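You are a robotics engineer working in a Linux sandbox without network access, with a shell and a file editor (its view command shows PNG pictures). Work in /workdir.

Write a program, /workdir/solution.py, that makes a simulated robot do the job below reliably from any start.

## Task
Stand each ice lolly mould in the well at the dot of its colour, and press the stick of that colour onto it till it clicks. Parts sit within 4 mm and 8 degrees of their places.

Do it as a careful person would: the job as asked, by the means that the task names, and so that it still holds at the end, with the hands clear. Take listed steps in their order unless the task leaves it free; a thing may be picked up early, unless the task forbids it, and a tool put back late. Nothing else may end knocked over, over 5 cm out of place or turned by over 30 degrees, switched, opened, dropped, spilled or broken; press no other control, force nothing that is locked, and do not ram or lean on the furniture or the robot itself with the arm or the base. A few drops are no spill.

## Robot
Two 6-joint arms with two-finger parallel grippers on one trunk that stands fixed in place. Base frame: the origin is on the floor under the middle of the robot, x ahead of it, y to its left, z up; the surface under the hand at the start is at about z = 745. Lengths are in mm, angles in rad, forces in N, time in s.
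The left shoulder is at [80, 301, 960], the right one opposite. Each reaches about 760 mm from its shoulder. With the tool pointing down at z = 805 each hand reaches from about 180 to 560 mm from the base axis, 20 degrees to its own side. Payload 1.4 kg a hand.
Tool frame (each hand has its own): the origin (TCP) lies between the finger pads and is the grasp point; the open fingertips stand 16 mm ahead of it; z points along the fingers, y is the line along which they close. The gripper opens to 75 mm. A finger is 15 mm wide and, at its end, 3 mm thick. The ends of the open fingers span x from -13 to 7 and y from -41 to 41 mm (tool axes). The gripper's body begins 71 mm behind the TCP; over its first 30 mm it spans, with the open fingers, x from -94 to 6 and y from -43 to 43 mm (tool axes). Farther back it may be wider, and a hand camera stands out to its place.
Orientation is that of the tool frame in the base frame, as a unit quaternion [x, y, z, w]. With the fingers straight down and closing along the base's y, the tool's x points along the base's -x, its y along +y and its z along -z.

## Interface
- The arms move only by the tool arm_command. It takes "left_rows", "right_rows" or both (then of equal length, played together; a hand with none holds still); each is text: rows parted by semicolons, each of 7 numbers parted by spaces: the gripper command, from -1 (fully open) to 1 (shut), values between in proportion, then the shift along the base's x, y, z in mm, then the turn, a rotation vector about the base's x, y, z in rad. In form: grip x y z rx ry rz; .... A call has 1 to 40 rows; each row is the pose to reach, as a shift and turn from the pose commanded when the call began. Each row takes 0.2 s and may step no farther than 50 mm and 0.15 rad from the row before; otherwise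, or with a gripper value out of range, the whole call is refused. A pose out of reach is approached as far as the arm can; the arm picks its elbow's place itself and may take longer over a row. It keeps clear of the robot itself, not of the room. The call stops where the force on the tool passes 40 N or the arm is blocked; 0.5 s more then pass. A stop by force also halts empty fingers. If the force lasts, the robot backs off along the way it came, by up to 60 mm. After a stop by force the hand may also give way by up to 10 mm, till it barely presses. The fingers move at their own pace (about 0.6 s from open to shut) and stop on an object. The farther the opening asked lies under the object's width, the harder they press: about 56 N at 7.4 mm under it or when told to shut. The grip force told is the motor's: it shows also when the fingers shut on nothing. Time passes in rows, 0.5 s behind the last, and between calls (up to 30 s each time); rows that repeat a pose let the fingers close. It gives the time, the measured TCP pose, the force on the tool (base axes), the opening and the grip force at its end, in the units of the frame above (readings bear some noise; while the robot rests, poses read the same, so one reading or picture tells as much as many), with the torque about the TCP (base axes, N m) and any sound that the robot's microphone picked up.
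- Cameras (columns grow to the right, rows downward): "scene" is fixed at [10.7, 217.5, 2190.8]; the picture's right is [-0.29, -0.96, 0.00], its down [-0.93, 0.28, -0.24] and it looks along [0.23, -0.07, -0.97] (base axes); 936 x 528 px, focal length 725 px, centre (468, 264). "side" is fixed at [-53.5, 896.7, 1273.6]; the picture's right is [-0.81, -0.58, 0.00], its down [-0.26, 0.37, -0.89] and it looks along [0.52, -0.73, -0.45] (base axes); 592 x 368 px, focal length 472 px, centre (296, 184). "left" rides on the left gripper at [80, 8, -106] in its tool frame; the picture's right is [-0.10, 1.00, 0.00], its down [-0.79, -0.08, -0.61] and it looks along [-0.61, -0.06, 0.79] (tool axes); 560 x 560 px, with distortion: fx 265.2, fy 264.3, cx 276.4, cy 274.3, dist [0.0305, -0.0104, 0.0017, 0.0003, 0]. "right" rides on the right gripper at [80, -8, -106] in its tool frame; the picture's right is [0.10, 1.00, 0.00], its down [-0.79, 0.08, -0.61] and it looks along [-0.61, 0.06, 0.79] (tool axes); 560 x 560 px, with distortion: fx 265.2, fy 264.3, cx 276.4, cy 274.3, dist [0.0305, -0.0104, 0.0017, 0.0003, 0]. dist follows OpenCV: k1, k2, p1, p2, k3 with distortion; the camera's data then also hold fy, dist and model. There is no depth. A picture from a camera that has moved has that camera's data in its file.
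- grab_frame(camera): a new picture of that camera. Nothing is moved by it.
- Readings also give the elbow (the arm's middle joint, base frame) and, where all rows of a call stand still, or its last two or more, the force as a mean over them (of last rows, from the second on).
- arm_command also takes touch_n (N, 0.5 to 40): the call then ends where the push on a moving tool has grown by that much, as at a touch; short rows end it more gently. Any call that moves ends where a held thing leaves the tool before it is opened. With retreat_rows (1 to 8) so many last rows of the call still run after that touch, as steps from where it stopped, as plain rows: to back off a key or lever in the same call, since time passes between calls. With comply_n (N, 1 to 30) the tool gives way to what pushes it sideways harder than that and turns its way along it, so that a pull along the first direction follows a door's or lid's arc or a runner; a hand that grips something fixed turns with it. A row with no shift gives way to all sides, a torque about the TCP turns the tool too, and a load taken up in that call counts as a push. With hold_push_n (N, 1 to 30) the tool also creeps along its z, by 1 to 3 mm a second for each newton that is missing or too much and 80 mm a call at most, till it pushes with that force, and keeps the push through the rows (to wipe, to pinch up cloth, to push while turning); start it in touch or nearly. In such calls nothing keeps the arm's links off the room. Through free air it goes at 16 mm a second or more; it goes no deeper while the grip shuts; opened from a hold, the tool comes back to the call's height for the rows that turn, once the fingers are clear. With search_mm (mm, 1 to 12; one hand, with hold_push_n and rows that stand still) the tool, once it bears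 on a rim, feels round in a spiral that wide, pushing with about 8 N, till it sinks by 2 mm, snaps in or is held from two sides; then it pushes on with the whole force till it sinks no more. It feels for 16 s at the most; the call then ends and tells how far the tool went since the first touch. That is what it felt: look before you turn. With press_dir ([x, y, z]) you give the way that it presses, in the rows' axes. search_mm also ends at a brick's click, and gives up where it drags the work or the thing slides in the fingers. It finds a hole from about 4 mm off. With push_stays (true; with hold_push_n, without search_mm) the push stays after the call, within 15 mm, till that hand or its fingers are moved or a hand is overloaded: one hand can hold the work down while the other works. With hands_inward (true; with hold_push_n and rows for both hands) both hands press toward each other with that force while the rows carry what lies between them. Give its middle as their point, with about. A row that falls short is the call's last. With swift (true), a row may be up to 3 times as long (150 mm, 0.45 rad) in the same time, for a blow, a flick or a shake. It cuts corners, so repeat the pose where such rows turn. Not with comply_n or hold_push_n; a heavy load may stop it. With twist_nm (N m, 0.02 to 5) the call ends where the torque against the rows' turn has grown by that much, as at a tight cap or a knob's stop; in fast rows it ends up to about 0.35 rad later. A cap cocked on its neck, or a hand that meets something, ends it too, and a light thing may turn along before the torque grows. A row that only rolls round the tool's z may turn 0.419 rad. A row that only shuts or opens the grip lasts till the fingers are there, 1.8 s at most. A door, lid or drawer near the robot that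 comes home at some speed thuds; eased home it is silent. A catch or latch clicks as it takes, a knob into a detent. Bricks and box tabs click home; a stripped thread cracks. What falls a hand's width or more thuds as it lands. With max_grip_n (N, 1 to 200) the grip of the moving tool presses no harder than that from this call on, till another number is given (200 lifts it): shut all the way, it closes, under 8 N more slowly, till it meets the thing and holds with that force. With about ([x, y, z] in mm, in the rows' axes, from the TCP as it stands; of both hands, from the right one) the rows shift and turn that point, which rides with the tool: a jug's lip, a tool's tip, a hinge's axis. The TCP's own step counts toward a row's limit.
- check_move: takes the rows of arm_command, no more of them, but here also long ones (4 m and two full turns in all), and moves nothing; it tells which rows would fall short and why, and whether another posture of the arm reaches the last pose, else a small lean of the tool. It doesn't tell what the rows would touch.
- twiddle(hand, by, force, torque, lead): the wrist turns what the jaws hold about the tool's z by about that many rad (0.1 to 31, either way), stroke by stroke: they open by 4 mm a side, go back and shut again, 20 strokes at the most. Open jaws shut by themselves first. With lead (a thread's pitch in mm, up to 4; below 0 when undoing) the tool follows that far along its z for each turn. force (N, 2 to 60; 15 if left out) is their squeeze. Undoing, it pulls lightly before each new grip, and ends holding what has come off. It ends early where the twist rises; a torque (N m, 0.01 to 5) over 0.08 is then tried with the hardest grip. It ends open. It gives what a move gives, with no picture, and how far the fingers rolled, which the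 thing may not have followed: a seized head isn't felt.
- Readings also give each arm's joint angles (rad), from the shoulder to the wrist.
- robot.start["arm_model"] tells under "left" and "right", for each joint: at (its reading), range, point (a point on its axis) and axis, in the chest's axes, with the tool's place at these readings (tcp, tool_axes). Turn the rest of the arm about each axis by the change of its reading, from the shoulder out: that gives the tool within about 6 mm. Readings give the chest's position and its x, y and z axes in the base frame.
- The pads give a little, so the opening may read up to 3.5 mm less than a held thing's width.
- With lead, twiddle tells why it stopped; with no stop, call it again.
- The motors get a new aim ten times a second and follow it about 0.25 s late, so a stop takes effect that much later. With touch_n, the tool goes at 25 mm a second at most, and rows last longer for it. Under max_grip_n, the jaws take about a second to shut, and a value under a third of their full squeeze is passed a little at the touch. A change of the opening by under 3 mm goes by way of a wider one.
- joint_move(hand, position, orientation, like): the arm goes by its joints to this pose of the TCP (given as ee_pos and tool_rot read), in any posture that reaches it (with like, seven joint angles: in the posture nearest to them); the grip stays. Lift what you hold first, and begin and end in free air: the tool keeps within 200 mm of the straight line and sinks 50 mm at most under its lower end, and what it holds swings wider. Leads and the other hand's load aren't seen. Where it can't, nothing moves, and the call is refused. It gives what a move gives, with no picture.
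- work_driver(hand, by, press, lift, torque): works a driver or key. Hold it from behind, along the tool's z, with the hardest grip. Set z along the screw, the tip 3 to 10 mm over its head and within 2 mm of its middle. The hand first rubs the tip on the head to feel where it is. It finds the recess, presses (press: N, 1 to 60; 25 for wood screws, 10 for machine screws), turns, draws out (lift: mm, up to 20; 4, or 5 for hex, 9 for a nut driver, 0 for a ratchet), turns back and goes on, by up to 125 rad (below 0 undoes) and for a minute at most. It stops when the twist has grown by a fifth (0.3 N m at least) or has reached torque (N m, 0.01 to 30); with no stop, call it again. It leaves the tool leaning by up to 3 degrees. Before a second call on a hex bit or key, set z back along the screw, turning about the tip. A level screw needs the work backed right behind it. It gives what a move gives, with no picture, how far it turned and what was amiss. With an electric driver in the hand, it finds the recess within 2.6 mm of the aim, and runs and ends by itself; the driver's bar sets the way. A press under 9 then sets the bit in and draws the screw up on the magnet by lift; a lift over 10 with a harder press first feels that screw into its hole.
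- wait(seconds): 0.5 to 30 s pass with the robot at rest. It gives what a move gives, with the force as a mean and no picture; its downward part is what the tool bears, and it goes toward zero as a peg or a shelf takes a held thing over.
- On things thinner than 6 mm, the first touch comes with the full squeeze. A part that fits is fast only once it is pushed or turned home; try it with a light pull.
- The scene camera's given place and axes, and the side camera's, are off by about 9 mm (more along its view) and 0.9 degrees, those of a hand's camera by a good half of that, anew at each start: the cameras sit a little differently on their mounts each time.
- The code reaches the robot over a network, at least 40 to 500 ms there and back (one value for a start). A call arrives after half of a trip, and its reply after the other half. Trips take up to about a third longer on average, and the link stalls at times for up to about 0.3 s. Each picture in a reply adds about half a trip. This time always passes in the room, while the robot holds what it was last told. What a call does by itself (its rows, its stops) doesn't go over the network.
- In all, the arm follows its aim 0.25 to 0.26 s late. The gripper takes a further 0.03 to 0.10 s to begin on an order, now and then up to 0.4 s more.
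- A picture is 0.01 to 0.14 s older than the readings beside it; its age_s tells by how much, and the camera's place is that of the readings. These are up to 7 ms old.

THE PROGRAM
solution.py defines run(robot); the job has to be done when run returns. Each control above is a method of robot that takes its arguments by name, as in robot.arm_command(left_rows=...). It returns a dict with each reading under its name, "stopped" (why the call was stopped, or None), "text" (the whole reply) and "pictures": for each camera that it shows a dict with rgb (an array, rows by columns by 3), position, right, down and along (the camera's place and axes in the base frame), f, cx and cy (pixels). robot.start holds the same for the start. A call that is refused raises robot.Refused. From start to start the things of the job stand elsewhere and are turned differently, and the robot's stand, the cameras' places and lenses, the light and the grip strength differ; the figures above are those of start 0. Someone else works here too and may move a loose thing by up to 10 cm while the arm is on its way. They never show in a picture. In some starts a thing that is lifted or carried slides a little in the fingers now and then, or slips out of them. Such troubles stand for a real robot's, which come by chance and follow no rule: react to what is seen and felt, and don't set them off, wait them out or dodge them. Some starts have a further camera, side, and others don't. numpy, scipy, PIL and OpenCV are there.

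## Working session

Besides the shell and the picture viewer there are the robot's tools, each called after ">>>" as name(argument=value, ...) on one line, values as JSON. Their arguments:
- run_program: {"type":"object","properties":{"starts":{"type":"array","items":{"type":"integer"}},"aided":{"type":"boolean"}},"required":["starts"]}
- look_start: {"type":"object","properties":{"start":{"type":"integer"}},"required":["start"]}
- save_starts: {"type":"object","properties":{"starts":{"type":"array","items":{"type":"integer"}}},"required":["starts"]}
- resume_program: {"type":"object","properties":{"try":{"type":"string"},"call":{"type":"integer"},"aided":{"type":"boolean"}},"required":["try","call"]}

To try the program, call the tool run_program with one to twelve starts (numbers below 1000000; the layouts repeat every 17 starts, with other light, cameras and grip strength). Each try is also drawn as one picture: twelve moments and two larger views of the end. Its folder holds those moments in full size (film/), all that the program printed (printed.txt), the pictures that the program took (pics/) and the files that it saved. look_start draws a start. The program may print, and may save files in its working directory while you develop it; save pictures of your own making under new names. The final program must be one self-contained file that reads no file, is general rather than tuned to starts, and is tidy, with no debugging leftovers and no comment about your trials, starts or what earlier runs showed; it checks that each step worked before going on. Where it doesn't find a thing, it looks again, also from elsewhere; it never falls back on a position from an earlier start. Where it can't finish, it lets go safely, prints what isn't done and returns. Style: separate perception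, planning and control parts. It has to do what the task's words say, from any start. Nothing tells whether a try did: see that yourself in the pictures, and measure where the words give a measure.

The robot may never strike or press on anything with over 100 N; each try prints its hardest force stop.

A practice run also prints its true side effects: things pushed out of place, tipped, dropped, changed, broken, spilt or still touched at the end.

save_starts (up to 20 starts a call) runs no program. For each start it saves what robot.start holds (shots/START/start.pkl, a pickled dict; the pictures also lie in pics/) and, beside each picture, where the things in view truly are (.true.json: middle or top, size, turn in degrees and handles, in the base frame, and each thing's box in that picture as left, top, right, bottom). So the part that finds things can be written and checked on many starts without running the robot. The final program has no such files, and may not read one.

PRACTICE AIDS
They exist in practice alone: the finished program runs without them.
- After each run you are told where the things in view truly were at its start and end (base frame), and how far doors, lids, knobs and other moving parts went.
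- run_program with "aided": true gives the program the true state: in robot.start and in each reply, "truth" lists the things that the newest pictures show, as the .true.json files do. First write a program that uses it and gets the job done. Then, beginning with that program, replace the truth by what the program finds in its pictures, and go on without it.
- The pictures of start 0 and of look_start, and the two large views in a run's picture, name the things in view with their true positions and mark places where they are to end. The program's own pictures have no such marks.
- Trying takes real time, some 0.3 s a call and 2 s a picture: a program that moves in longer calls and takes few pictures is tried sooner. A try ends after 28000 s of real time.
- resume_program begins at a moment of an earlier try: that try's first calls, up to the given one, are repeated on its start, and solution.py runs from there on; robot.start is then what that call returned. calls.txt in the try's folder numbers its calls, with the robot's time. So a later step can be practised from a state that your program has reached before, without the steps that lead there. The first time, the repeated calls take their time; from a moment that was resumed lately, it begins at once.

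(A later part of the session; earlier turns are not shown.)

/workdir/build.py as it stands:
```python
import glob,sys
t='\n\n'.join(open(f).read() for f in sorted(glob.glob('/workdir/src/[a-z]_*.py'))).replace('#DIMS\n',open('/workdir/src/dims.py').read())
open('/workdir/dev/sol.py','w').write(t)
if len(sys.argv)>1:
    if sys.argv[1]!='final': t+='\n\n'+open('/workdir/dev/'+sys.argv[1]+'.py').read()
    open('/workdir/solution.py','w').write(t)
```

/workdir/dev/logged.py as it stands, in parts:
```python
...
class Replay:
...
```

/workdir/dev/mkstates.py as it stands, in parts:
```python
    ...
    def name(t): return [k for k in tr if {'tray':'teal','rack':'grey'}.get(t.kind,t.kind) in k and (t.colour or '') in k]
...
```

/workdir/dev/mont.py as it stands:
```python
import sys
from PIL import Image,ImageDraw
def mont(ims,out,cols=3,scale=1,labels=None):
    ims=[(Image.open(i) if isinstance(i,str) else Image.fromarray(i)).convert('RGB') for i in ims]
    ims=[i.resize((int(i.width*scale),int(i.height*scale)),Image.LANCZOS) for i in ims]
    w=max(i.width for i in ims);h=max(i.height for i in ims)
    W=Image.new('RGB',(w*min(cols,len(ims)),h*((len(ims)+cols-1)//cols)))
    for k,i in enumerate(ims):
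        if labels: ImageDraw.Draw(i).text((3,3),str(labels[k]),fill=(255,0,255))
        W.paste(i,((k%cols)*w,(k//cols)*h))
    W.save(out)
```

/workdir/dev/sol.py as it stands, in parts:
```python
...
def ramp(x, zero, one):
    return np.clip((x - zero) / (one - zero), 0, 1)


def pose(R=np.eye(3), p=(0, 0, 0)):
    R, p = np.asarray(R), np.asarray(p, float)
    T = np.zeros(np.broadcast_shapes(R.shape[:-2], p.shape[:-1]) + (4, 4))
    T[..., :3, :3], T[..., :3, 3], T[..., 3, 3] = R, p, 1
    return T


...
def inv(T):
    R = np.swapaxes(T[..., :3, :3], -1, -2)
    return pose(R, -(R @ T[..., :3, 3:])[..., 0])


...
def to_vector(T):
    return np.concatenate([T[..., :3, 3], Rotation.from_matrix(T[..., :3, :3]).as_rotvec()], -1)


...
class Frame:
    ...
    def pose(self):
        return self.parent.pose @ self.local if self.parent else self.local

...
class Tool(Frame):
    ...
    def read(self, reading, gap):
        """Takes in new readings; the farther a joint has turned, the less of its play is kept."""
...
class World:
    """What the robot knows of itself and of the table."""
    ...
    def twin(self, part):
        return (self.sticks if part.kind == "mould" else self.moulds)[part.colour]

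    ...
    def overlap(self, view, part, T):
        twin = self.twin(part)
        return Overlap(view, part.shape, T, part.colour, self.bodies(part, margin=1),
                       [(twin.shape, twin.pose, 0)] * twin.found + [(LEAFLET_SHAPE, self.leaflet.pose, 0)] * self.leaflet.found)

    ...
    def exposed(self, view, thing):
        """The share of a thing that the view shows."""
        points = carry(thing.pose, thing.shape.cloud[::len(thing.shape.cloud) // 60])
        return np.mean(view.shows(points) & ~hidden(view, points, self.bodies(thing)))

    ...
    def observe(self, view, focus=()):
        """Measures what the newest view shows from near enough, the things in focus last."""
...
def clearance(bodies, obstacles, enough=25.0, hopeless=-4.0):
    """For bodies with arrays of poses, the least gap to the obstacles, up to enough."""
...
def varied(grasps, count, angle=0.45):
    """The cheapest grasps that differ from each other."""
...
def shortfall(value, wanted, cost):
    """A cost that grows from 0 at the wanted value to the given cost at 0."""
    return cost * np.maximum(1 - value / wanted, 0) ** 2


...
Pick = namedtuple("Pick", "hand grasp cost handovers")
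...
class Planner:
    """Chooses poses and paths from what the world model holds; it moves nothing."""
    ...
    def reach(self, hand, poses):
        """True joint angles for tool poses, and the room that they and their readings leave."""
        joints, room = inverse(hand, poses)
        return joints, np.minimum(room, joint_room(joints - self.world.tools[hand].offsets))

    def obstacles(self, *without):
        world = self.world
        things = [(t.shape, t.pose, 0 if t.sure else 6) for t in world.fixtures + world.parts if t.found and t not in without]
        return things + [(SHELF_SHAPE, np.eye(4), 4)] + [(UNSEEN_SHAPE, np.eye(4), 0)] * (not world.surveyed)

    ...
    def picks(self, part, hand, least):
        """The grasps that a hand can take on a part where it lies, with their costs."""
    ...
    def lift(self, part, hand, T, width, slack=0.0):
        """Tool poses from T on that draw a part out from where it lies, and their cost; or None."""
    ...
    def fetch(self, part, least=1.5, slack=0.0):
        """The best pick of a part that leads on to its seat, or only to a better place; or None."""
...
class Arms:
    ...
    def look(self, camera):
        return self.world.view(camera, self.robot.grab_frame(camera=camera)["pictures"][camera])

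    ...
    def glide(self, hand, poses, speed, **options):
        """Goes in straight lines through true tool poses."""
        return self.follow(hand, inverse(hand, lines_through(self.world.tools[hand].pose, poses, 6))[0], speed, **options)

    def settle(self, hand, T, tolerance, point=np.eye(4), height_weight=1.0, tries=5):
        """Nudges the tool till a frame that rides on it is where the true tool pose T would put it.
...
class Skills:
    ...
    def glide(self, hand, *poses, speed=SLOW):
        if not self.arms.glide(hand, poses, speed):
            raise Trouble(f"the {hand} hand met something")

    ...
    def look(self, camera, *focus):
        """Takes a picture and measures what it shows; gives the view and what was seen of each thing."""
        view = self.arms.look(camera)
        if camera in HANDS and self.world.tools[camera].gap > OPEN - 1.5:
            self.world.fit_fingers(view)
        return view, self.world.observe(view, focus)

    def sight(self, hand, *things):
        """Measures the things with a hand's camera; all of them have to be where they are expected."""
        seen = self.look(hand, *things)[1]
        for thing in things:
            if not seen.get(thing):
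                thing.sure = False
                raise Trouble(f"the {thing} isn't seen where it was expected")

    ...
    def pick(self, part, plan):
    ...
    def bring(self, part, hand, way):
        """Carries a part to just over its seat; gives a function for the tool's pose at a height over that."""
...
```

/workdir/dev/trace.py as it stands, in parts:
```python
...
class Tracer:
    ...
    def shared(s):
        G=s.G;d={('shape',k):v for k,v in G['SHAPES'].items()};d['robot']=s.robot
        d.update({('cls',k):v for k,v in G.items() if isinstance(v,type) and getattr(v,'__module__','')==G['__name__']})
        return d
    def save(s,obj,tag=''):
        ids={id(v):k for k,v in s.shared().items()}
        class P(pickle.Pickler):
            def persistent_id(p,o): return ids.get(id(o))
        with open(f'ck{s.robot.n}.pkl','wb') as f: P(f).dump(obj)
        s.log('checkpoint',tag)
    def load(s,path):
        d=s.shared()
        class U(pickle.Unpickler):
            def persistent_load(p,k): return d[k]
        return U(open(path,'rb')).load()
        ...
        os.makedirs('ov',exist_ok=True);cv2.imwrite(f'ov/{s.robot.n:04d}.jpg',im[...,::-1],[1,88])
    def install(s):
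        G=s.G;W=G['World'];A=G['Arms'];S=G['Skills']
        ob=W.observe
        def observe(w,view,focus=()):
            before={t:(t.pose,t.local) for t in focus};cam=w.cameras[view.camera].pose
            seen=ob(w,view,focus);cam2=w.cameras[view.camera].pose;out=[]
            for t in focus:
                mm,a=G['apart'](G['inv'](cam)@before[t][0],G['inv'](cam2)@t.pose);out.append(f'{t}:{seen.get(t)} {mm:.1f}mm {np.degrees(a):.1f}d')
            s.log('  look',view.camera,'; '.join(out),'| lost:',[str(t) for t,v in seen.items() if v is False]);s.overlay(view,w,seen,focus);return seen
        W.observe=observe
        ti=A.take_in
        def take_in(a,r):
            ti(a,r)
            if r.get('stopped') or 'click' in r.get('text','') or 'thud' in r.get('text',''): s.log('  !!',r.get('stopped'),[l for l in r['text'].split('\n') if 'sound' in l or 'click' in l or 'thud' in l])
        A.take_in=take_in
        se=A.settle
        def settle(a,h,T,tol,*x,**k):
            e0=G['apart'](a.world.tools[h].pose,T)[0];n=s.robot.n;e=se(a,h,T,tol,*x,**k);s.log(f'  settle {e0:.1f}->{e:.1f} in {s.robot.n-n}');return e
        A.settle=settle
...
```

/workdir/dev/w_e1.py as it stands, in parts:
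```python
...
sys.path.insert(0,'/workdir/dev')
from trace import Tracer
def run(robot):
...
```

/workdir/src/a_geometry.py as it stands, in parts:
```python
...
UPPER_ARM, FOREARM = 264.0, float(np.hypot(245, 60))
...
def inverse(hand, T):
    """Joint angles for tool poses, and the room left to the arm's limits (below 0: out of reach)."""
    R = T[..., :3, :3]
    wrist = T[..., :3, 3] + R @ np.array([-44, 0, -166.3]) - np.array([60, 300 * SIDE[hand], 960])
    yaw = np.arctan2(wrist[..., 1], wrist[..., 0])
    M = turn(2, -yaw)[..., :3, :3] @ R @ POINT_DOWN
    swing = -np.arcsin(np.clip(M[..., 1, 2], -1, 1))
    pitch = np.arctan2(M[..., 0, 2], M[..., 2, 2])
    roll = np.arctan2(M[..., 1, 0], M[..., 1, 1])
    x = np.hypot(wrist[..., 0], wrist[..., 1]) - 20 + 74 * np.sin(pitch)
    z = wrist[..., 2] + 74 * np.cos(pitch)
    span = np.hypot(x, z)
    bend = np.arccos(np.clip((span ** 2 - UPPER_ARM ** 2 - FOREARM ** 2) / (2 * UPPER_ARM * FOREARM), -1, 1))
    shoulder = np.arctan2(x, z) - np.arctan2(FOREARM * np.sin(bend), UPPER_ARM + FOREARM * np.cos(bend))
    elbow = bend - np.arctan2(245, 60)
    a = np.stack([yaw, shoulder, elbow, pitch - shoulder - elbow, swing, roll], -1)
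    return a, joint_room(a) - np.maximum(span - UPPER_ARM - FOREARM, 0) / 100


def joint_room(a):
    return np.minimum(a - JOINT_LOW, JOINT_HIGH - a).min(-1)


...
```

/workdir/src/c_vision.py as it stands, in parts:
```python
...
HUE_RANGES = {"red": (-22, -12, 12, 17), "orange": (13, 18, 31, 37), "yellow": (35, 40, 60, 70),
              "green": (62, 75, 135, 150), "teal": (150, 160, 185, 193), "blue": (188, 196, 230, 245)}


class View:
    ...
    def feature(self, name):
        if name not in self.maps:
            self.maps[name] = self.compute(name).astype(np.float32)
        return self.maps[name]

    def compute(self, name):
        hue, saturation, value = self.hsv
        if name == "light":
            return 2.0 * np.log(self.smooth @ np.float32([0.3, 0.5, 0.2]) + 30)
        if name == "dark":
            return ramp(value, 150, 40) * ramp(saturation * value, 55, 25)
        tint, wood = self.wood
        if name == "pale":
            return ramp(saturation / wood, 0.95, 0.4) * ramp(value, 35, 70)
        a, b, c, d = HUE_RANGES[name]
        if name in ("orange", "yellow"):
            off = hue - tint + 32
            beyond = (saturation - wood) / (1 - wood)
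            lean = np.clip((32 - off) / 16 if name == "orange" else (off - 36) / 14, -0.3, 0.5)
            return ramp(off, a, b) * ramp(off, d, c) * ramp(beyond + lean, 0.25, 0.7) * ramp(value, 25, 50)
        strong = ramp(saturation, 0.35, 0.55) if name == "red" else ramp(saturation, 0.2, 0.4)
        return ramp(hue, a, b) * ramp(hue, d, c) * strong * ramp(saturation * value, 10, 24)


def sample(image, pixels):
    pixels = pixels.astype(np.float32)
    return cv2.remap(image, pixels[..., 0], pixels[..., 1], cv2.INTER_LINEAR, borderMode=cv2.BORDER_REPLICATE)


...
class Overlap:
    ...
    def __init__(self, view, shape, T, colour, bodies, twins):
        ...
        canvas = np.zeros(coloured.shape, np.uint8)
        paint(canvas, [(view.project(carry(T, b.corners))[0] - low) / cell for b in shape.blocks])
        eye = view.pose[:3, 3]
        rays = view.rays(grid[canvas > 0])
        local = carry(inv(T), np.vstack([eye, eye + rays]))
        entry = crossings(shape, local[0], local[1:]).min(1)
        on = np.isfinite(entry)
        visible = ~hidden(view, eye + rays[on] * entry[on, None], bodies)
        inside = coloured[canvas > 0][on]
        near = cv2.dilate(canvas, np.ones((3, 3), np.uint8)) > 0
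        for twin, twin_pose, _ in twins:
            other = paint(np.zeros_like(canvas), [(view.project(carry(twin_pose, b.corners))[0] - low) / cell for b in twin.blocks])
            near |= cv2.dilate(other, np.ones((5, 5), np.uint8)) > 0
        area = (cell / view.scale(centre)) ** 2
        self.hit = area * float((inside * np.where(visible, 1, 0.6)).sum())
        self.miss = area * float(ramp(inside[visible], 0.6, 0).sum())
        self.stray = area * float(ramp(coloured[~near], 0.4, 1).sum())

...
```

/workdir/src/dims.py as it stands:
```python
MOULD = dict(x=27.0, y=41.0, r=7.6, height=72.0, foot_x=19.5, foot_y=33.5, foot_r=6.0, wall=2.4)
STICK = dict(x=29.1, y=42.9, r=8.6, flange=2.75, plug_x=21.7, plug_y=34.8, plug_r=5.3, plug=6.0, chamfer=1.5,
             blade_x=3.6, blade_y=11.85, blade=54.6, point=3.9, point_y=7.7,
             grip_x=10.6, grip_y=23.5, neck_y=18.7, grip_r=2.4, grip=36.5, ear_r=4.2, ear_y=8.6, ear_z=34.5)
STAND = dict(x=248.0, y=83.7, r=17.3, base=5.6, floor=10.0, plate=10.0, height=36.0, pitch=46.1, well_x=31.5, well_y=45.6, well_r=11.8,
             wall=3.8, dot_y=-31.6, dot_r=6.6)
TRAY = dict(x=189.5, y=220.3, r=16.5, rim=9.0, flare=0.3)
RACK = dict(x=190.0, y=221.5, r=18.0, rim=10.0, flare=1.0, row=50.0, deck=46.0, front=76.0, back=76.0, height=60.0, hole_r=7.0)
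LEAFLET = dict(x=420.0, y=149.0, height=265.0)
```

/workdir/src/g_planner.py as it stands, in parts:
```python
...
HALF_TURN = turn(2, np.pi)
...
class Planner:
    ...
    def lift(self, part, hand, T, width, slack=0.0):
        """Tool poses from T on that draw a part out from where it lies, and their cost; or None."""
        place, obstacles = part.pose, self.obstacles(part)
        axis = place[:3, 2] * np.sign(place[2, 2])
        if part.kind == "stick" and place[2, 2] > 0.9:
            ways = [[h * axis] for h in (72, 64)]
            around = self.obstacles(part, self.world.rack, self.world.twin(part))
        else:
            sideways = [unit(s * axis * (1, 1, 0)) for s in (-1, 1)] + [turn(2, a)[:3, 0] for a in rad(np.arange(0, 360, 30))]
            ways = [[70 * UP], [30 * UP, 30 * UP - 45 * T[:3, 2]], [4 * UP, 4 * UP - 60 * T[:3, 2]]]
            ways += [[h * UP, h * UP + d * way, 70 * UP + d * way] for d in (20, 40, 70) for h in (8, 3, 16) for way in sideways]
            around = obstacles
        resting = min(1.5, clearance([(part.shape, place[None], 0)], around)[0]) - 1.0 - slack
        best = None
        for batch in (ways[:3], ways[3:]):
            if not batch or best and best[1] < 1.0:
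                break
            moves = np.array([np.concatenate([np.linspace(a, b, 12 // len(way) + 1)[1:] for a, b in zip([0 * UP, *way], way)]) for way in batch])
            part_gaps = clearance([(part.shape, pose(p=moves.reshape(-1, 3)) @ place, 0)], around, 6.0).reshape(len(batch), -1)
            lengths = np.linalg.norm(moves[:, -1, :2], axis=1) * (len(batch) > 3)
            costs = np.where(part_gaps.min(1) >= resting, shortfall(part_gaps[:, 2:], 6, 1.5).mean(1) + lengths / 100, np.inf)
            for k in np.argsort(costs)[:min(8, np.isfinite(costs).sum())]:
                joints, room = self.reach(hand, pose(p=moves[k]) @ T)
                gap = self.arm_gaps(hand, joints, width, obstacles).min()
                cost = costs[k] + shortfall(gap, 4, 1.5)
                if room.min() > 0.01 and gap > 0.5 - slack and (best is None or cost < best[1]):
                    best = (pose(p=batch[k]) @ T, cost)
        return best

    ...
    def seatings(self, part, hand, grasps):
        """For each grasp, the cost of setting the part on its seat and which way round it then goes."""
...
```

>>> run_program(starts=[0], aided=true)

```text
start 0: the program crashed; ended at 85 s after 30 calls; force stops 0; side effects: lolly mould orange is still touched; picture: runs/010_start0/film.png
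truly, at the start (base frame, mm): white lolly stand middle [525.0, 227.0, 763.0], turned -82.0 degrees; red lolly mould middle [561.0, 514.0, 785.0], turned -86.0 degrees; orange lolly mould middle [354.0, 552.0, 781.0], turned -132.0 degrees; yellow lolly mould middle [561.0, 456.0, 785.0], turned -88.0 degrees; green lolly mould middle [379.0, 318.0, 781.0], turned -61.0 degrees; blue lolly mould middle [337.0, 403.0, 781.0], turned 46.0 degrees; red lolly stick middle [436.0, 26.0, 766.0], turned -74.0 degrees; orange lolly stick middle [568.0, -48.0, 802.0], turned -90.0 degrees; yellow lolly stick middle [429.0, -72.0, 773.0], turned 84.0 degrees; green lolly stick middle [336.0, -22.0, 762.0], turned 79.0 degrees; blue lolly stick middle [568.0, 2.0, 802.0], turned -90.0 degrees; teal tray middle [511.0, 485.0, 751.0], turned -90.0 degrees
truly, at the end (base frame, mm): white lolly stand middle [525.0, 227.0, 763.0], turned -82.0 degrees; red lolly mould middle [561.0, 514.0, 785.0], turned -86.0 degrees; orange lolly mould middle [354.0, 552.0, 848.0], turned -132.0 degrees; yellow lolly mould middle [561.0, 456.0, 785.0], turned -88.0 degrees; green lolly mould middle [379.0, 318.0, 781.0], turned -61.0 degrees; blue lolly mould middle [337.0, 403.0, 781.0], turned 46.0 degrees; red lolly stick middle [436.0, 26.0, 766.0], turned -74.0 degrees; orange lolly stick middle [568.0, -48.0, 802.0], turned -90.0 degrees; yellow lolly stick middle [429.0, -72.0, 773.0], turned 84.0 degrees; green lolly stick middle [336.0, -22.0, 762.0], turned 79.0 degrees; blue lolly stick middle [568.0, 2.0, 802.0], turned -90.0 degrees; teal tray middle [511.0, 485.0, 751.0], turned -90.0 degrees
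Traceback (most recent call last):
  File "solution.py", line 1852, in run
    sk.pick(m,plan);state(h,'lifted');tr.save(sk,'lifted')
    ~~~~~~~^^^^^^^^
  File "solution.py", line 1821, in pick
    self.sight(hand, part)
    ~~~~~~~~~~^^^^^^^^^^^^
  File "solution.py", line 1771, in sight
    raise Trouble(f"the {thing} isn't seen where it was expected")
<run_path>.Trouble: the orange mould isn't seen where it was expected
```

```bash
cd /workdir && cat runs/010_start0/trace.txt; ls runs/010_start0/ov runs/010_start0
```

```text
[4 t7 r24]   look side  | lost: []
[6 t15 r34]   look left  | lost: []
[8 t18 r41]   look left  | lost: []
[10 t22 r50]   look left  | lost: []
[12 t26 r59]   look left  | lost: []
[15 t36 r79]   look right  | lost: []
[17 t39 r87]   look right  | lost: []
[19 t44 r92]   look right  | lost: []
[21 t47 r101]   look right  | lost: []
[22 t54 r129] checkpoint surveyed
[22 t54 r129] [('red mould', np.float64(1.15)), ('orange mould', np.float64(1.0)), ('yellow mould', np.float64(1.22)), ('green mould', np.float64(1.05)), ('blue mould', np.float64(1.02)), ('red stick', np.float64(1.18)), ('orange stick', np.float64(1.21)), ('yellow stick', np.float64(1.22)), ('green stick', np.float64(1.19)), ('blue stick', np.float64(1.16))]
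[22 t54 r129] pick orange mould left 0 0.5580703275072996
[24 t76 r161]   look left orange mould:True 3.7mm 5.9d | lost: []
[26 t78 r167]   look left orange mould:True 0.5mm 0.4d | lost: []
[27 t81 r170]   settle 0.9->0.9 in 0
[30 t85 r184]   look left orange mould:None 0.0mm 0.0d | lost: []
runs/010_start0:
calls.txt
ck22.pkl
film
film.png
log.pkl
ov
pics
printed.txt
solution.py
trace.txt

runs/010_start0/ov:
0004.jpg
0006.jpg
0008.jpg
0010.jpg
0012.jpg
0015.jpg
0017.jpg
0019.jpg
0021.jpg
0024.jpg
0026.jpg
0030.jpg
```

```bash
cd /workdir && cat > ov.py <<'E'
import sys,glob
sys.path.insert(0,'/workdir/dev')
from mont import mont
from PIL import Image
import numpy as np
d=glob.glob(f'/workdir/runs/{sys.argv[1]}*')[0];a=sys.argv[2:];crop=True
if a and a[0]=='full': crop=False;a=a[1:]
ims=[]
for n in a:
    im=np.array(Image.open(f'{d}/ov/{int(n):04d}.jpg'))
    if crop and im.shape[0]==840: top=im[:28,:560].copy();im=im[130:690,140:700].copy();im[:28]=top
    ims.append(im)
mont(ims,'/workdir/v/a.png',3 if crop else 2)
E
python3 ov.py 010 full 26 30
```

```text
(no output)
```

View /workdir/v/a.png

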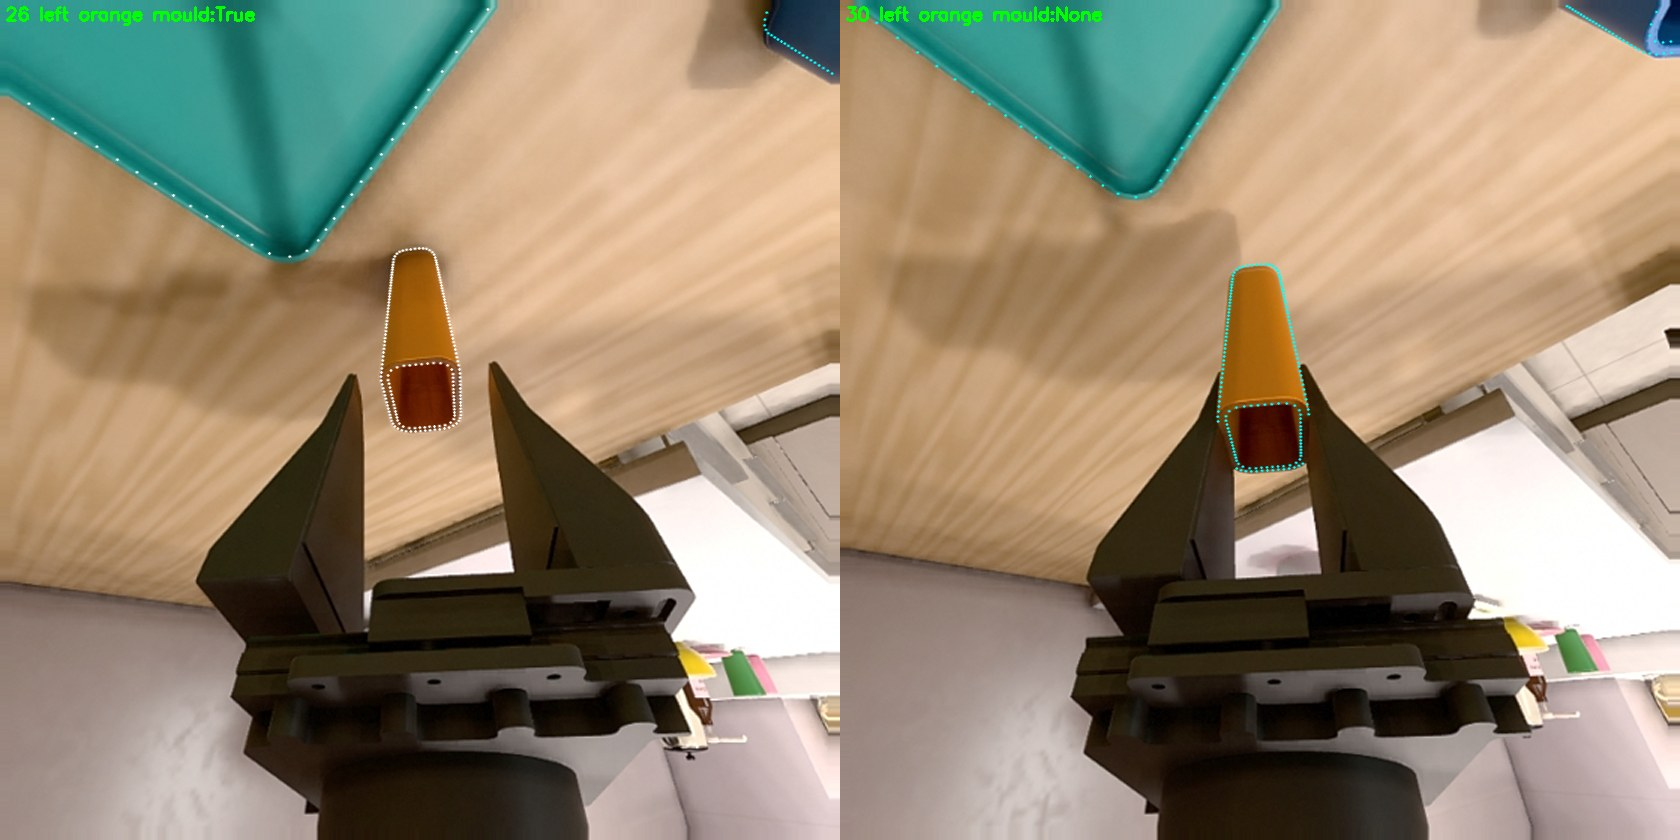

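```bash
cd /workdir && cat > dev/replay.py <<'E'
"""replay.py RUN [own] : runs the run's own solution.py (or current one) on the log; exposes G (globals), tr"""
import sys,glob,os,traceback
sys.path.insert(0,'/workdir/dev')
from logged import *
import trace as T
def replay(run,own=False,upto=None):
    d=glob.glob(f'/workdir/runs/{run}*')[0];os.makedirs('/tmp/rp',exist_ok=True);os.chdir('/tmp/rp')
    G={'__name__':'<run_path>'};p=d+'/solution.py' if own else '/workdir/solution.py';exec(compile(open(p).read(),p,'exec'),G)
    R=Replay(run);R.upto=upto;keep=[];ini=T.Tracer.__init__
    def init(s,*a,**k): ini(s,*a,**k);keep.append(s)
    T.Tracer.__init__=init
    try: G['run'](R)
    except End as e: print('END',e)
    except Exception: traceback.print_exc(limit=-2)
    return G,keep[0]
def state_at(run,n,sol='/workdir/dev/sol.py'):
    """state from the last checkpoint before call n with current code; returns G,skills, and iterator of later records"""
    d=glob.glob(f'/workdir/runs/{run}*')[0];os.makedirs('/tmp/rp',exist_ok=True);os.chdir('/tmp/rp')
    G={'__name__':'<run_path>'};exec(compile(open(sol).read(),sol,'exec'),G)
    R=Replay(run);tr=T.Tracer(G,R);return G,tr,tr.load(f'{d}/ck{n}.pkl')
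E
python3 - <<'E'
import re
p='/workdir/dev/trace.py';t=open(p).read()
t=t.replace("            before={t:","            s.dump(w,view,focus)\n            before={t:")
t=t.replace("    def install(s):","""    def dump(s,w,view,focus):
        os.makedirs('st',exist_ok=True);s.pickle((w,view,focus),f'st/{s.robot.n}.pkl')
    def pickle(s,obj,path):
        ids={id(v):k for k,v in s.shared().items()}
        class P(pickle.Pickler):
            def persistent_id(p,o): return ids.get(id(o))
        with open(path,'wb') as f: P(f).dump(obj)
    def install(s):""")
t=t.replace("""        ids={id(v):k for k,v in s.shared().items()}
        class P(pickle.Pickler):
            def persistent_id(p,o): return ids.get(id(o))
        with open(f'ck{s.robot.n}.pkl','wb') as f: P(f).dump(obj)
""","        s.pickle(obj,f'ck{s.robot.n}.pkl')\n")
t=t.replace("d['robot']=s.robot\n","""d['robot']=s.robot
        for k,v in G.items():
            for kk,x in ([(None,v)] if not isinstance(v,dict) or k.startswith('__') else v.items()):
                for k3,y in ([(None,x)] if not isinstance(x,dict) else x.items()):
                    if isinstance(y,G['Shape']): d[('shp',k,kk,k3)]=y
""")
open(p,'w').write(t)
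E
cat >> dev/replay.py <<'E'
def look_state(run,n):
    """(G, world, view, focus) just before the observe of call n, with the current dev/sol.py"""
    import sol
    d=glob.glob(f'/workdir/runs/{run}*')[0] if run!='rp' else '/tmp/rp'
    tr=T.Tracer.__new__(T.Tracer);tr.G=sol.__dict__;tr.robot=None
    return tr.load(f'{d}/st/{n}.pkl' if str(n).isdigit() else f'{d}/{n}.pkl')
E
mv dev/trace.py dev/tracer.py; sed -i 's/import trace as T/import tracer as T/' dev/replay.py; sed -i 's/from trace import/from tracer import/' dev/w_e1.py; python3 build.py w_e1
cd dev; export OMP_NUM_THREADS=1 OPENBLAS_NUM_THREADS=1; time python3 -c "
from replay import *
replay('010')"; tail -5 /tmp/rp/trace.txt
cat > dbg.py <<'E'
from viz import *
from replay import look_state
def dbg(run,n):
    w,view,focus=look_state(run,n)
    ag=World.agrees
    def agrees(s,v,t,fit,cov):
        r=ag(s,v,t,fit,cov);miss=to_vector(inv(t.pose)@fit.pose)
        print('  ',t,r,'count',fit.count,'sup %.2f'%fit.support,'mah %.1f'%(miss@np.linalg.solve(cov,miss)),'miss',miss*[1,1,1,57,57,57],'sd',np.sqrt(np.diag(cov))*[1,1,1,57,57,57],'filled %.2f'%s.overlap(v,t,fit.pose).filled if t.colour else '','exp %.2f'%s.exposed(v,t));return r
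    World.agrees=agrees
    print({str(k):v for k,v in w.observe(view,focus).items()});World.agrees=ag
    return w,view,focus
if __name__=='__main__':
    for n in sys.argv[2:]: dbg(sys.argv[1],n)
E
python3 dbg.py rp 30
```

```text
[22 t54 r23] pick orange mould left 0 0.5580703275072996
[24 t76 r23]   look left orange mould:True 3.7mm 5.9d | lost: []
[26 t78 r23]   look left orange mould:True 0.5mm 0.4d | lost: []
[27 t81 r23]   settle 0.9->0.9 in 0
[30 t85 r23]   look left orange mould:None 0.0mm 0.0d | lost: []
   orange mould False count 154 sup 0.73 mah 0.9 miss [ 1.1  0.7  0.1  0.4 -0.7 -0.7] sd [1.5 1.5 1.6 3.  3.  3. ] filled 0.73 exp 0.87
   orange mould False count 157 sup 0.77 mah 0.6 miss [ 1.4  0.4  1.   2.1 -0.7 -2.4] sd [ 4.3  4.3  2.5  4.2  4.2 10.4] filled 0.73 exp 0.87
{'stand': None, 'tray': None, 'rack': None, 'leaflet': None, 'red mould': None, 'yellow mould': None, 'green mould': None, 'blue mould': None, 'orange mould': None}Traceback (most recent call last):
  File "/workdir/solution.py", line 1821, in pick
    self.sight(hand, part)
    ~~~~~~~~~~^^^^^^^^^^^^
  File "/workdir/solution.py", line 1771, in sight
    raise Trouble(f"the {thing} isn't seen where it was expected")
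<run_path>.Trouble: the orange mould isn't seen where it was expected

real	0m24.283s
user	0m23.667s
sys	0m0.576s
```

```bash
cd /workdir && python3 - <<'E'
p='src/c_vision.py';t=open(p).read()
t=t.replace('''        tint, wood = self.wood
        if name == "pale":''','''        if name.startswith("maybe "):
            colour = name[6:]
            shaded = self.feature(SHADED_AS.get(colour, colour)) * ramp(value, 170, 120)
            return np.maximum.reduce([self.feature(colour), shaded, ramp(value, 50, 25)])
        tint, wood = self.wood
        if name == "pale":''')
t=t.replace('''"blue": (188, 196, 230, 245)}
''','''"blue": (188, 196, 230, 245)}
SHADED_AS = {"orange": "red", "yellow": "orange"}
''')
t=t.replace('''        inside = coloured[canvas > 0][on]
''','''        inside, maybe = (image[canvas > 0][on] for image in (coloured, sample(view.feature("maybe " + colour), grid)))
''')
t=t.replace("ramp(inside[visible], 0.6, 0)","ramp(maybe[visible], 0.6, 0)")
open(p,'w').write(t)
E
python3 build.py w_e1; cd dev; python3 dbg.py rp 30
```

```text
   orange mould True count 154 sup 0.73 mah 0.9 miss [ 1.1  0.7  0.1  0.4 -0.7 -0.7] sd [1.5 1.5 1.6 3.  3.  3. ] filled 0.99 exp 0.87
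{'stand': None, 'tray': None, 'rack': None, 'leaflet': None, 'red mould': None, 'yellow mould': None, 'green mould': None, 'blue mould': None, 'orange mould': True}
```

>>> run_program(starts=[0], aided=true)

```text
start 0: the program crashed; ended at 157 s after 77 calls; force stops 0; side effects: none; picture: runs/011_start0/film.png
truly, at the start (base frame, mm): white lolly stand middle [525.0, 227.0, 763.0], turned -82.0 degrees; red lolly mould middle [561.0, 514.0, 785.0], turned -86.0 degrees; orange lolly mould middle [354.0, 552.0, 781.0], turned -132.0 degrees; yellow lolly mould middle [561.0, 456.0, 785.0], turned -88.0 degrees; green lolly mould middle [379.0, 318.0, 781.0], turned -61.0 degrees; blue lolly mould middle [337.0, 403.0, 781.0], turned 46.0 degrees; red lolly stick middle [436.0, 26.0, 766.0], turned -74.0 degrees; orange lolly stick middle [568.0, -48.0, 802.0], turned -90.0 degrees; yellow lolly stick middle [429.0, -72.0, 773.0], turned 84.0 degrees; green lolly stick middle [336.0, -22.0, 762.0], turned 79.0 degrees; blue lolly stick middle [568.0, 2.0, 802.0], turned -90.0 degrees; teal tray middle [511.0, 485.0, 751.0], turned -90.0 degrees
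truly, at the end (base frame, mm): white lolly stand middle [525.0, 227.0, 763.0], turned -82.0 degrees; red lolly mould middle [561.0, 514.0, 785.0], turned -86.0 degrees; orange lolly mould middle [518.0, 272.0, 791.0], turned 100.0 degrees; yellow lolly mould middle [561.0, 456.0, 785.0], turned -88.0 degrees; green lolly mould middle [379.0, 318.0, 781.0], turned -61.0 degrees; blue lolly mould middle [538.0, 136.0, 791.0], turned 101.0 degrees; red lolly stick middle [436.0, 26.0, 766.0], turned -74.0 degrees; orange lolly stick middle [568.0, -48.0, 802.0], turned -90.0 degrees; yellow lolly stick middle [429.0, -72.0, 773.0], turned 84.0 degrees; green lolly stick middle [336.0, -22.0, 762.0], turned 79.0 degrees; blue lolly stick middle [568.0, 2.0, 802.0], turned -90.0 degrees; grey tray middle [518.0, -22.0, 775.0], turned -90.0 degrees; ice lolly leaflet middle [747.0, 212.0, 878.0], turned -89.0 degrees
Traceback (most recent call last):
  File "solution.py", line 1866, in run
    sk.pick(s,plan);state(h,'lifted');tr.save(sk,'lifted')
    ~~~~~~~^^^^^^^^
  File "solution.py", line 1822, in pick
    raise Trouble(f"the {part} can't be drawn out")
<run_path>.Trouble: the blue stick can't be drawn out
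```

```bash
cd /workdir && tail -n +10 runs/011_start0/trace.txt | cut -c1-220
```

```text
[22 t53 r114] checkpoint surveyed
[22 t53 r114] [('red mould', np.float64(1.15)), ('orange mould', np.float64(1.01)), ('yellow mould', np.float64(1.22)), ('green mould', np.float64(1.06)), ('blue mould', np.float64(1.03)), ('red stick', np.float64(1.17))
[22 t53 r114] pick orange mould left 0 0.5551431522428463
[24 t73 r148]   look left orange mould:True 3.7mm 6.2d | lost: []
[26 t76 r152]   look left orange mould:True 0.6mm 0.5d | lost: []
[27 t79 r154]   settle 0.4->0.4 in 0
[30 t83 r164]   look left orange mould:True 1.1mm 1.2d | lost: []
[30 t83 r164]     lifted z [346.6 553.8 873.6] F [-0.9, 0.0, -0.3] gap 25.3 56.0
[30 t83 r164] checkpoint lifted
[33 t90 r191]   look left orange mould:True 0.2mm 0.2d; stand:True 0.9mm 0.1d | lost: []
[35 t93 r202]   look left orange mould:True 0.0mm 0.1d; stand:True 0.3mm 0.1d | lost: []
[40 t101 r219]   settle 3.5->0.8 in 5
[41 t101 r221]   look left orange mould:True 0.0mm 0.1d; stand:True 0.9mm 0.2d | lost: []
[42 t103 r227]     z16 [-46.8   0.3  27.1] z [510.5 275.5 831.2] F [0.1, 0.4, 0.7] gap 25.3 55.6
[43 t105 r236]     z4 [-45.8  -0.2  14.5] z [510.2 274.3 818.7] F [0.1, -0.5, -0.1] gap 25.3 56.6
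[44 t107 r241]     z0 [-46.3   0.4  10.5] z [510.7 274.9 814.7] F [-0.2, -0.1, 1.0] gap 25.3 55.9
[45 t108 r249]     z-4 [-45.4   0.6   9.1] z [510.9 274.  813.3] F [0.5, 0.5, 5.0] gap 25.3 55.7
[46 t110 r257]     z-8 [-46.4   0.7   9.1] z [511.  275.1 813.3] F [0.2, 0.1, 6.7] gap 25.3 56.5
[47 t110 r260]     true white lolly stand [525.0, 227.0, 763.0] -82.0 0
[47 t110 r260]     true orange lolly mould [518.0, 272.0, 791.0] 100.0 0
[50 t114 r274]   look left orange mould:True 1.3mm 2.1d | lost: []
[50 t114 r274] seated [-46.5   1.6   9.4   0.    0.    0. ]
[51 t114 r277]     true white lolly stand [525.0, 227.0, 763.0] -82.0 0
[51 t114 r277]     true orange lolly mould [518.0, 272.0, 791.0] 100.0 0
[51 t114 r277] checkpoint seated
[51 t114 r277] pick blue mould left 0 0.5682763286854876
[53 t119 r290]   look left blue mould:True 0.8mm 1.2d | lost: []
[55 t122 r297]   look left blue mould:True 0.6mm 0.3d | lost: []
[56 t124 r302]   settle 0.6->0.6 in 0
[59 t128 r318]   look left blue mould:True 1.0mm 3.1d | lost: []
[59 t128 r318]     lifted z [327.9 407.2 875.8] F [-0.7, -1.0, -0.5] gap 25.7 56.2
[59 t128 r318] checkpoint lifted
[61 t134 r338]   look left blue mould:True 0.3mm 0.3d; stand:True 0.6mm 0.1d | lost: []
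[63 t137 r355]   look left blue mould:True 0.0mm 0.1d; stand:True 1.1mm 0.1d | lost: []
[64 t139 r362]   settle 1.3->0.7 in 1
[65 t139 r365]   look left blue mould:True 0.0mm 0.0d; stand:True 0.6mm 0.1d | lost: []
[66 t141 r374]     z16 [94.6 -1.9 25.9] z [530.4 136.  829.7] F [0.9, -0.3, 0.0] gap 25.7 55.9
[67 t143 r381]     z4 [93.1 -0.2 15.5] z [531.6 138.  819.4] F [-0.3, -0.4, 0.2] gap 25.7 55.6
[68 t145 r386]     z0 [95.  -0.9 12.4] z [531.1 136.1 816.3] F [0.4, -0.9, 0.2] gap 25.7 55.9
[69 t146 r395]     z-4 [93.8 -0.3 10.4] z [531.7 137.4 814.2] F [-0.5, -1.2, 2.4] gap 25.7 56.2
[70 t148 r401]     z-8 [94.9 -0.9  9.9] z [531.3 136.2 813.7] F [-0.2, -0.4, 4.1] gap 25.7 55.9
[71 t148 r403]     true white lolly stand [525.0, 227.0, 763.0] -82.0 0
[71 t148 r403]     true blue lolly mould [538.0, 136.0, 791.0] 101.0 0
[74 t152 r417]   look left blue mould:True 2.2mm 3.1d | lost: []
[74 t152 r417] seated [92.6  1.5 10.5  0.   0.  -3.1]
[75 t152 r421]     true white lolly stand [525.0, 227.0, 763.0] -82.0 0
[75 t152 r421]     true blue lolly mould [538.0, 136.0, 791.0] 101.0 0
[75 t152 r421] checkpoint seated
[75 t152 r421] pick blue stick left 0 1.0823508127880055
[77 t156 r431]   look left blue stick:True 1.4mm 0.5d | lost: []
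```

```bash
cd /workdir/dev && export OMP_NUM_THREADS=1 OPENBLAS_NUM_THREADS=1 && cat > t15.py <<'E'
from dbg import *
w,view,focus=dbg('011',77);P=Planner(w);s=focus[0];plan=P.fetch(s);print(plan and (plan.hand,plan.cost),s.pose)
g=P.picks(s,'left',1.5);g=varied(g,5)
for x in g:
    T=s.pose@x['pose'];print(x['cost'],np.degrees(np.arccos(-T[2,2])),P.reach('left',pose(p=np.outer([0,30,64,72],s.pose[:3,2]))@T)[1],P.lift(s,'left',T,x['width'],1.0) is not None)
print(clearance([(s.shape,pose(p=np.outer([0,30,64,72],s.pose[:3,2]))@s.pose,0)],P.obstacles(s,w.rack,w.twin(s)),6.))
E
python3 t15.py; cd ..; python3 ov.py 011 41 50 65 74 77
```

```text
   rack True count 180 sup 0.59 mah 5.7 miss [-1.3 -1.8  0.7 -0.8 -0.1  0. ] sd [1.5 1.5 1.3 0.5 0.5 0.5]  exp 0.59
   leaflet True count 27 sup 0.69 mah 0.5 miss [ 1.   1.8  2.2  0.  -0.2  0.2] sd [4.5 4.4 4.3 0.9 0.9 1. ]  exp 0.46
   blue mould True count 129 sup 0.94 mah 0.7 miss [-0.  -0.8 -0.5  0.4  0.1 -0. ] sd [1.  1.5 1.3 0.9 0.8 0.9] filled 0.97 exp 0.68
   orange stick True count 127 sup 0.90 mah 3.0 miss [-0.6 -0.7  0.5 -0.1  0.5  0.9] sd [1.1 1.  0.9 0.6 0.6 1.2] filled 0.98 exp 0.91
   blue stick True count 124 sup 0.90 mah 8.5 miss [-1.7 -0.9 -0.7 -0.   0.2  0.8] sd [0.7 0.8 0.7 0.5 0.5 0.7] filled 0.98 exp 0.91
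{'stand': None, 'tray': None, 'rack': True, 'leaflet': True, 'orange mould': None, 'green mould': None, 'blue mould': True, 'red stick': None, 'orange stick': True, 'yellow stick': None, 'green stick': None, 'blue stick': True}
('right', np.float64(3.1582168807663686)) [[  0.   -1.   -0.  563.1]
 [  1.    0.    0.    6.1]
 [ -0.   -0.    1.  813. ]
 [  0.    0.    0.    1. ]]
0.47031611548615027 45.16800954680503 [1.  1.  0.9 0.9] True
2.3840137298392694 45.19568024328388 [ 0.3  0.2 -0.1 -0.1] False
2.9239835753452796 30.19585819368379 [ 0.1  0.1 -0.1 -0.1] False
3.1675189216300312 45.19568024328388 [ 0.4  0.3 -0.1 -0.1] False
[6. 6. 6. 6.]
```

View /workdir/v/a.png

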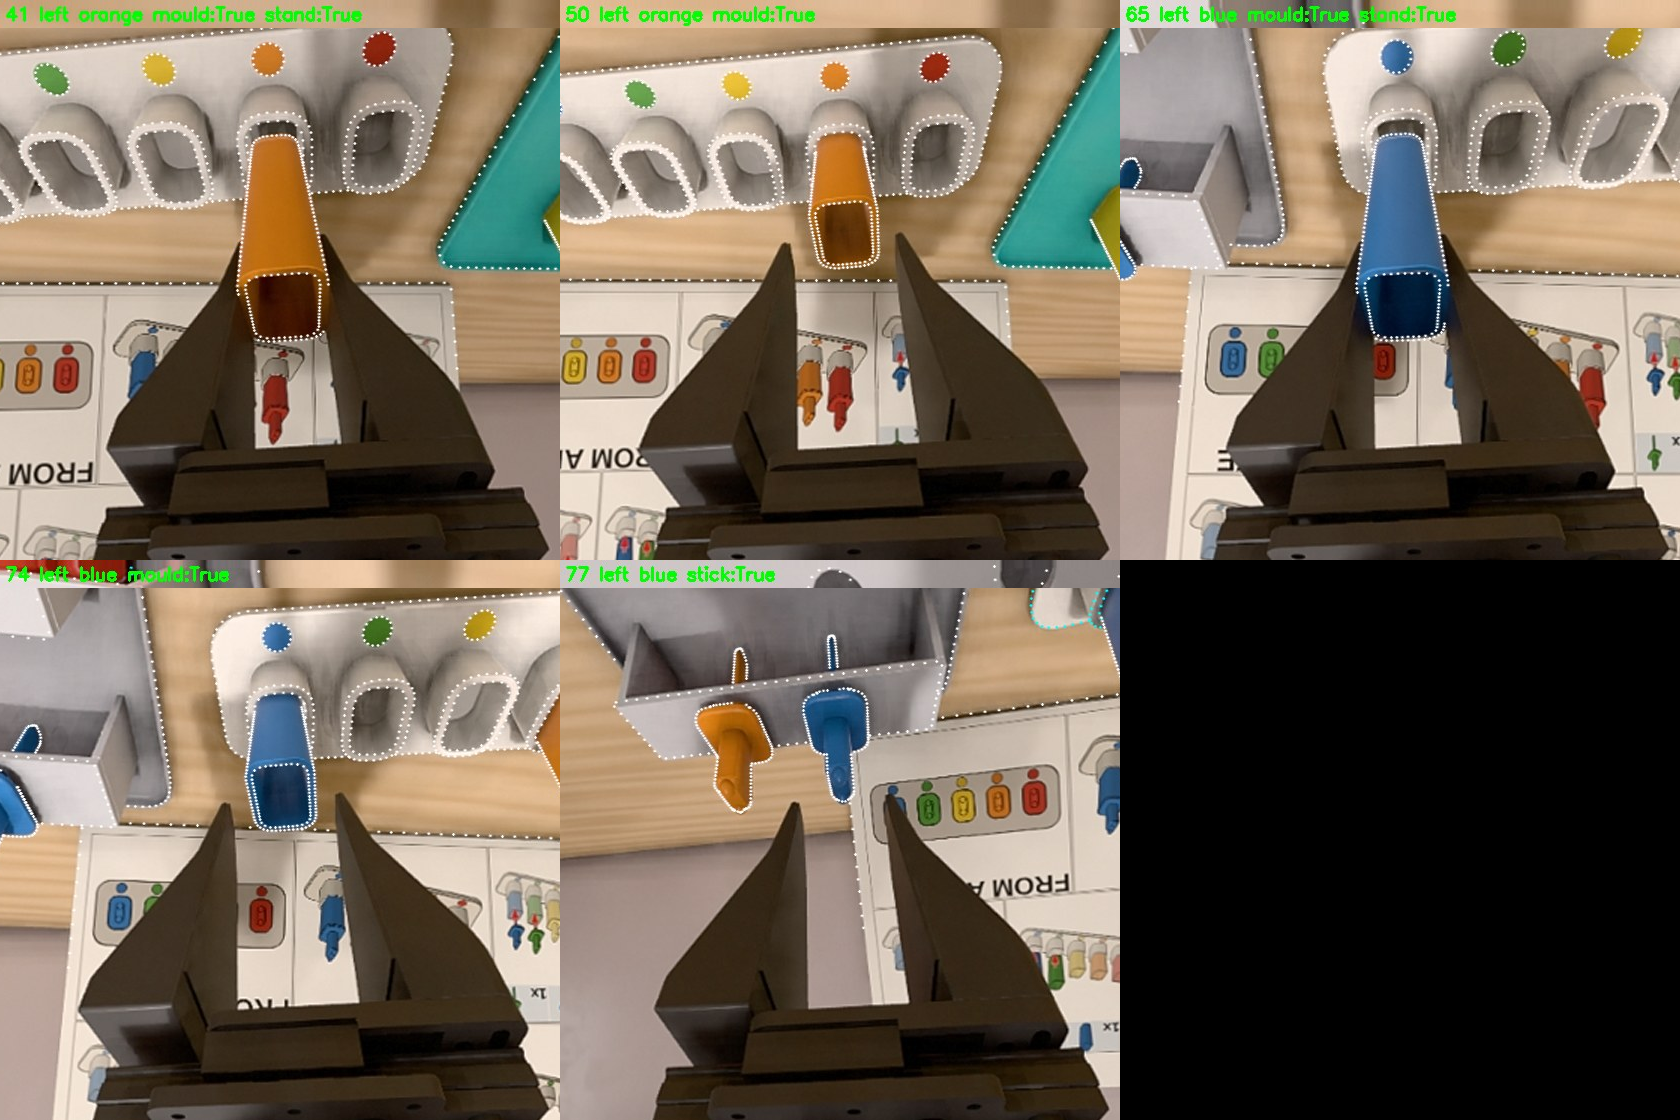

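```bash
cd /workdir && python3 - <<'E'
p='src/a_geometry.py';t=open(p).read()
t=t.replace("return a, joint_room(a) - np.maximum(span - UPPER_ARM - FOREARM, 0) / 100","return a, np.minimum(joint_room(a), (UPPER_ARM + FOREARM - span) / 100)")
open(p,'w').write(t)
p='src/g_planner.py';t=open(p).read()
t=t.replace("cost = costs[k] + shortfall(gap, 4, 1.5)","cost = costs[k] + shortfall(gap, 4, 1.5) + shortfall(room.min(), 0.12, 2)")
open(p,'w').write(t)
E
cat > dev/w_e2.py <<'E'
import sys
sys.path.insert(0,'/workdir/dev')
from tracer import Tracer
def run(robot):
    tr=Tracer(globals(),robot,75);tr.install();sk=tr.sk=tr.load('/workdir/runs/011_start0/ck75.pkl');w,P,arms=sk.world,sk.planner,sk.arms
    def true(*names):
        T=tr.true()
        for n,t in T.items():
            if any(x in n for x in names): tr.log('    true',n,t['centre'],t['yaw'],t.get('tilt'))
    def state(h,tag): r=arms.reply;tr.log('   ',tag,'z',w.tools[h].pose[:3,3],'F',r[h+'_ft_force'],'gap',r[h+'_finger_gap'],r[h+'_grip_force'])
    s=w.sticks['blue'];plan=P.fetch(s);h=plan.hand;tr.log('pick',s,plan.hand,plan.grasp['hold'],plan.cost,plan.grasp['pose'][2,2])
    sk.pick(s,plan);state(h,'lifted');tr.save(sk,'lifted')
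    way=(np.eye(4),HALF_TURN)[P.seatings(s,h,plan.grasp[None])[1][0]];m=w.moulds['blue']
    over=sk.bring(s,h,way);sk.glide(h,over(66));sk.sight(h,s,m);sk.glide(h,over(14));sk.look(h,s,m);arms.settle(h,over(10),.8,s.local,0.3);sk.look(h,s,m)
    tr.save(sk,'above')
    for z in (5,0,-5,-12,-20,-30,-45):
        arms.glide(h,[over(z)],30);state(h,f'z{z} '+str((inv(m.pose)@s.pose)[:3,3]));tr.log(arms.reply['text'][-200:].replace('\n',' / '));true('blue')
    print(arms.reply['text'],arms.reply.keys())
E
python3 build.py w_e2; sed -n 70,78p runs/011_start0/calls.txt | cut -c1-100
```

```text
70 148.0 s arm_command
71 148.3 s grab_frame
72 150.1 s arm_command
73 152.5 s arm_command
74 152.8 s grab_frame
75 153.4 s grab_frame
76 156.4 s arm_command
77 156.7 s grab_frame
```

>>> resume_program(try="011_start0", call=75, aided=true)

```text
start 0: the program crashed; ended at 157 s after 2 calls; force stops 0; side effects: none; picture: runs/012_start0/film.png
truly, at the start (base frame, mm): white lolly stand middle [525.0, 227.0, 763.0], turned -82.0 degrees; red lolly mould middle [561.0, 514.0, 785.0], turned -86.0 degrees; orange lolly mould middle [354.0, 552.0, 781.0], turned -132.0 degrees; yellow lolly mould middle [561.0, 456.0, 785.0], turned -88.0 degrees; green lolly mould middle [379.0, 318.0, 781.0], turned -61.0 degrees; blue lolly mould middle [337.0, 403.0, 781.0], turned 46.0 degrees; red lolly stick middle [436.0, 26.0, 766.0], turned -74.0 degrees; orange lolly stick middle [568.0, -48.0, 802.0], turned -90.0 degrees; yellow lolly stick middle [429.0, -72.0, 773.0], turned 84.0 degrees; green lolly stick middle [336.0, -22.0, 762.0], turned 79.0 degrees; blue lolly stick middle [568.0, 2.0, 802.0], turned -90.0 degrees; teal tray middle [511.0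, 485.0, 751.0], turned -90.0 degrees
truly, at the end (base frame, mm): white lolly stand middle [525.0, 227.0, 763.0], turned -82.0 degrees; red lolly mould middle [561.0, 514.0, 785.0], turned -86.0 degrees; orange lolly mould middle [518.0, 272.0, 791.0], turned 100.0 degrees; yellow lolly mould middle [561.0, 456.0, 785.0], turned -88.0 degrees; green lolly mould middle [379.0, 318.0, 781.0], turned -61.0 degrees; blue lolly mould middle [538.0, 136.0, 791.0], turned 101.0 degrees; red lolly stick middle [436.0, 26.0, 766.0], turned -74.0 degrees; orange lolly stick middle [568.0, -48.0, 802.0], turned -90.0 degrees; yellow lolly stick middle [429.0, -72.0, 773.0], turned 84.0 degrees; green lolly stick middle [336.0, -22.0, 762.0], turned 79.0 degrees; blue lolly stick middle [568.0, 2.0, 802.0], turned -90.0 degrees; grey tray middle [518.0, -22.0, 775.0], turned -90.0 degrees; ice lolly leaflet middle [747.0, 212.0, 878.0], turned -89.0 degrees
Traceback (most recent call last):
  File "solution.py", line 1854, in run
    sk.pick(s,plan);state(h,'lifted');tr.save(sk,'lifted')
    ~~~~~~~^^^^^^^^
  File "solution.py", line 1822, in pick
    raise Trouble(f"the {part} can't be drawn out")
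<run_path>.Trouble: the blue stick can't be drawn out
```

```bash
cd /workdir && cat runs/012*/trace.txt | cut -c1-260
```

```text
[75 t152 r1] pick blue stick left 0 2.846510369694508 -0.8660254037844387
[77 t157 r4]   look left blue stick:True 1.6mm 0.5d | lost: []
```

```bash
cd /workdir && python3 - <<'E'
p='dev/w_e2.py';t=open(p).read()
t=t.replace("plan=P.fetch(s);","g=P.picks(s,'left',1.5);g=g[np.abs(g['pose'][:,2,2]+.707)<.02];plan=Pick('left',varied(g,1)[0],0,0);")
open(p,'w').write(t)
E
python3 build.py w_e2
```

```text
(no output)
```

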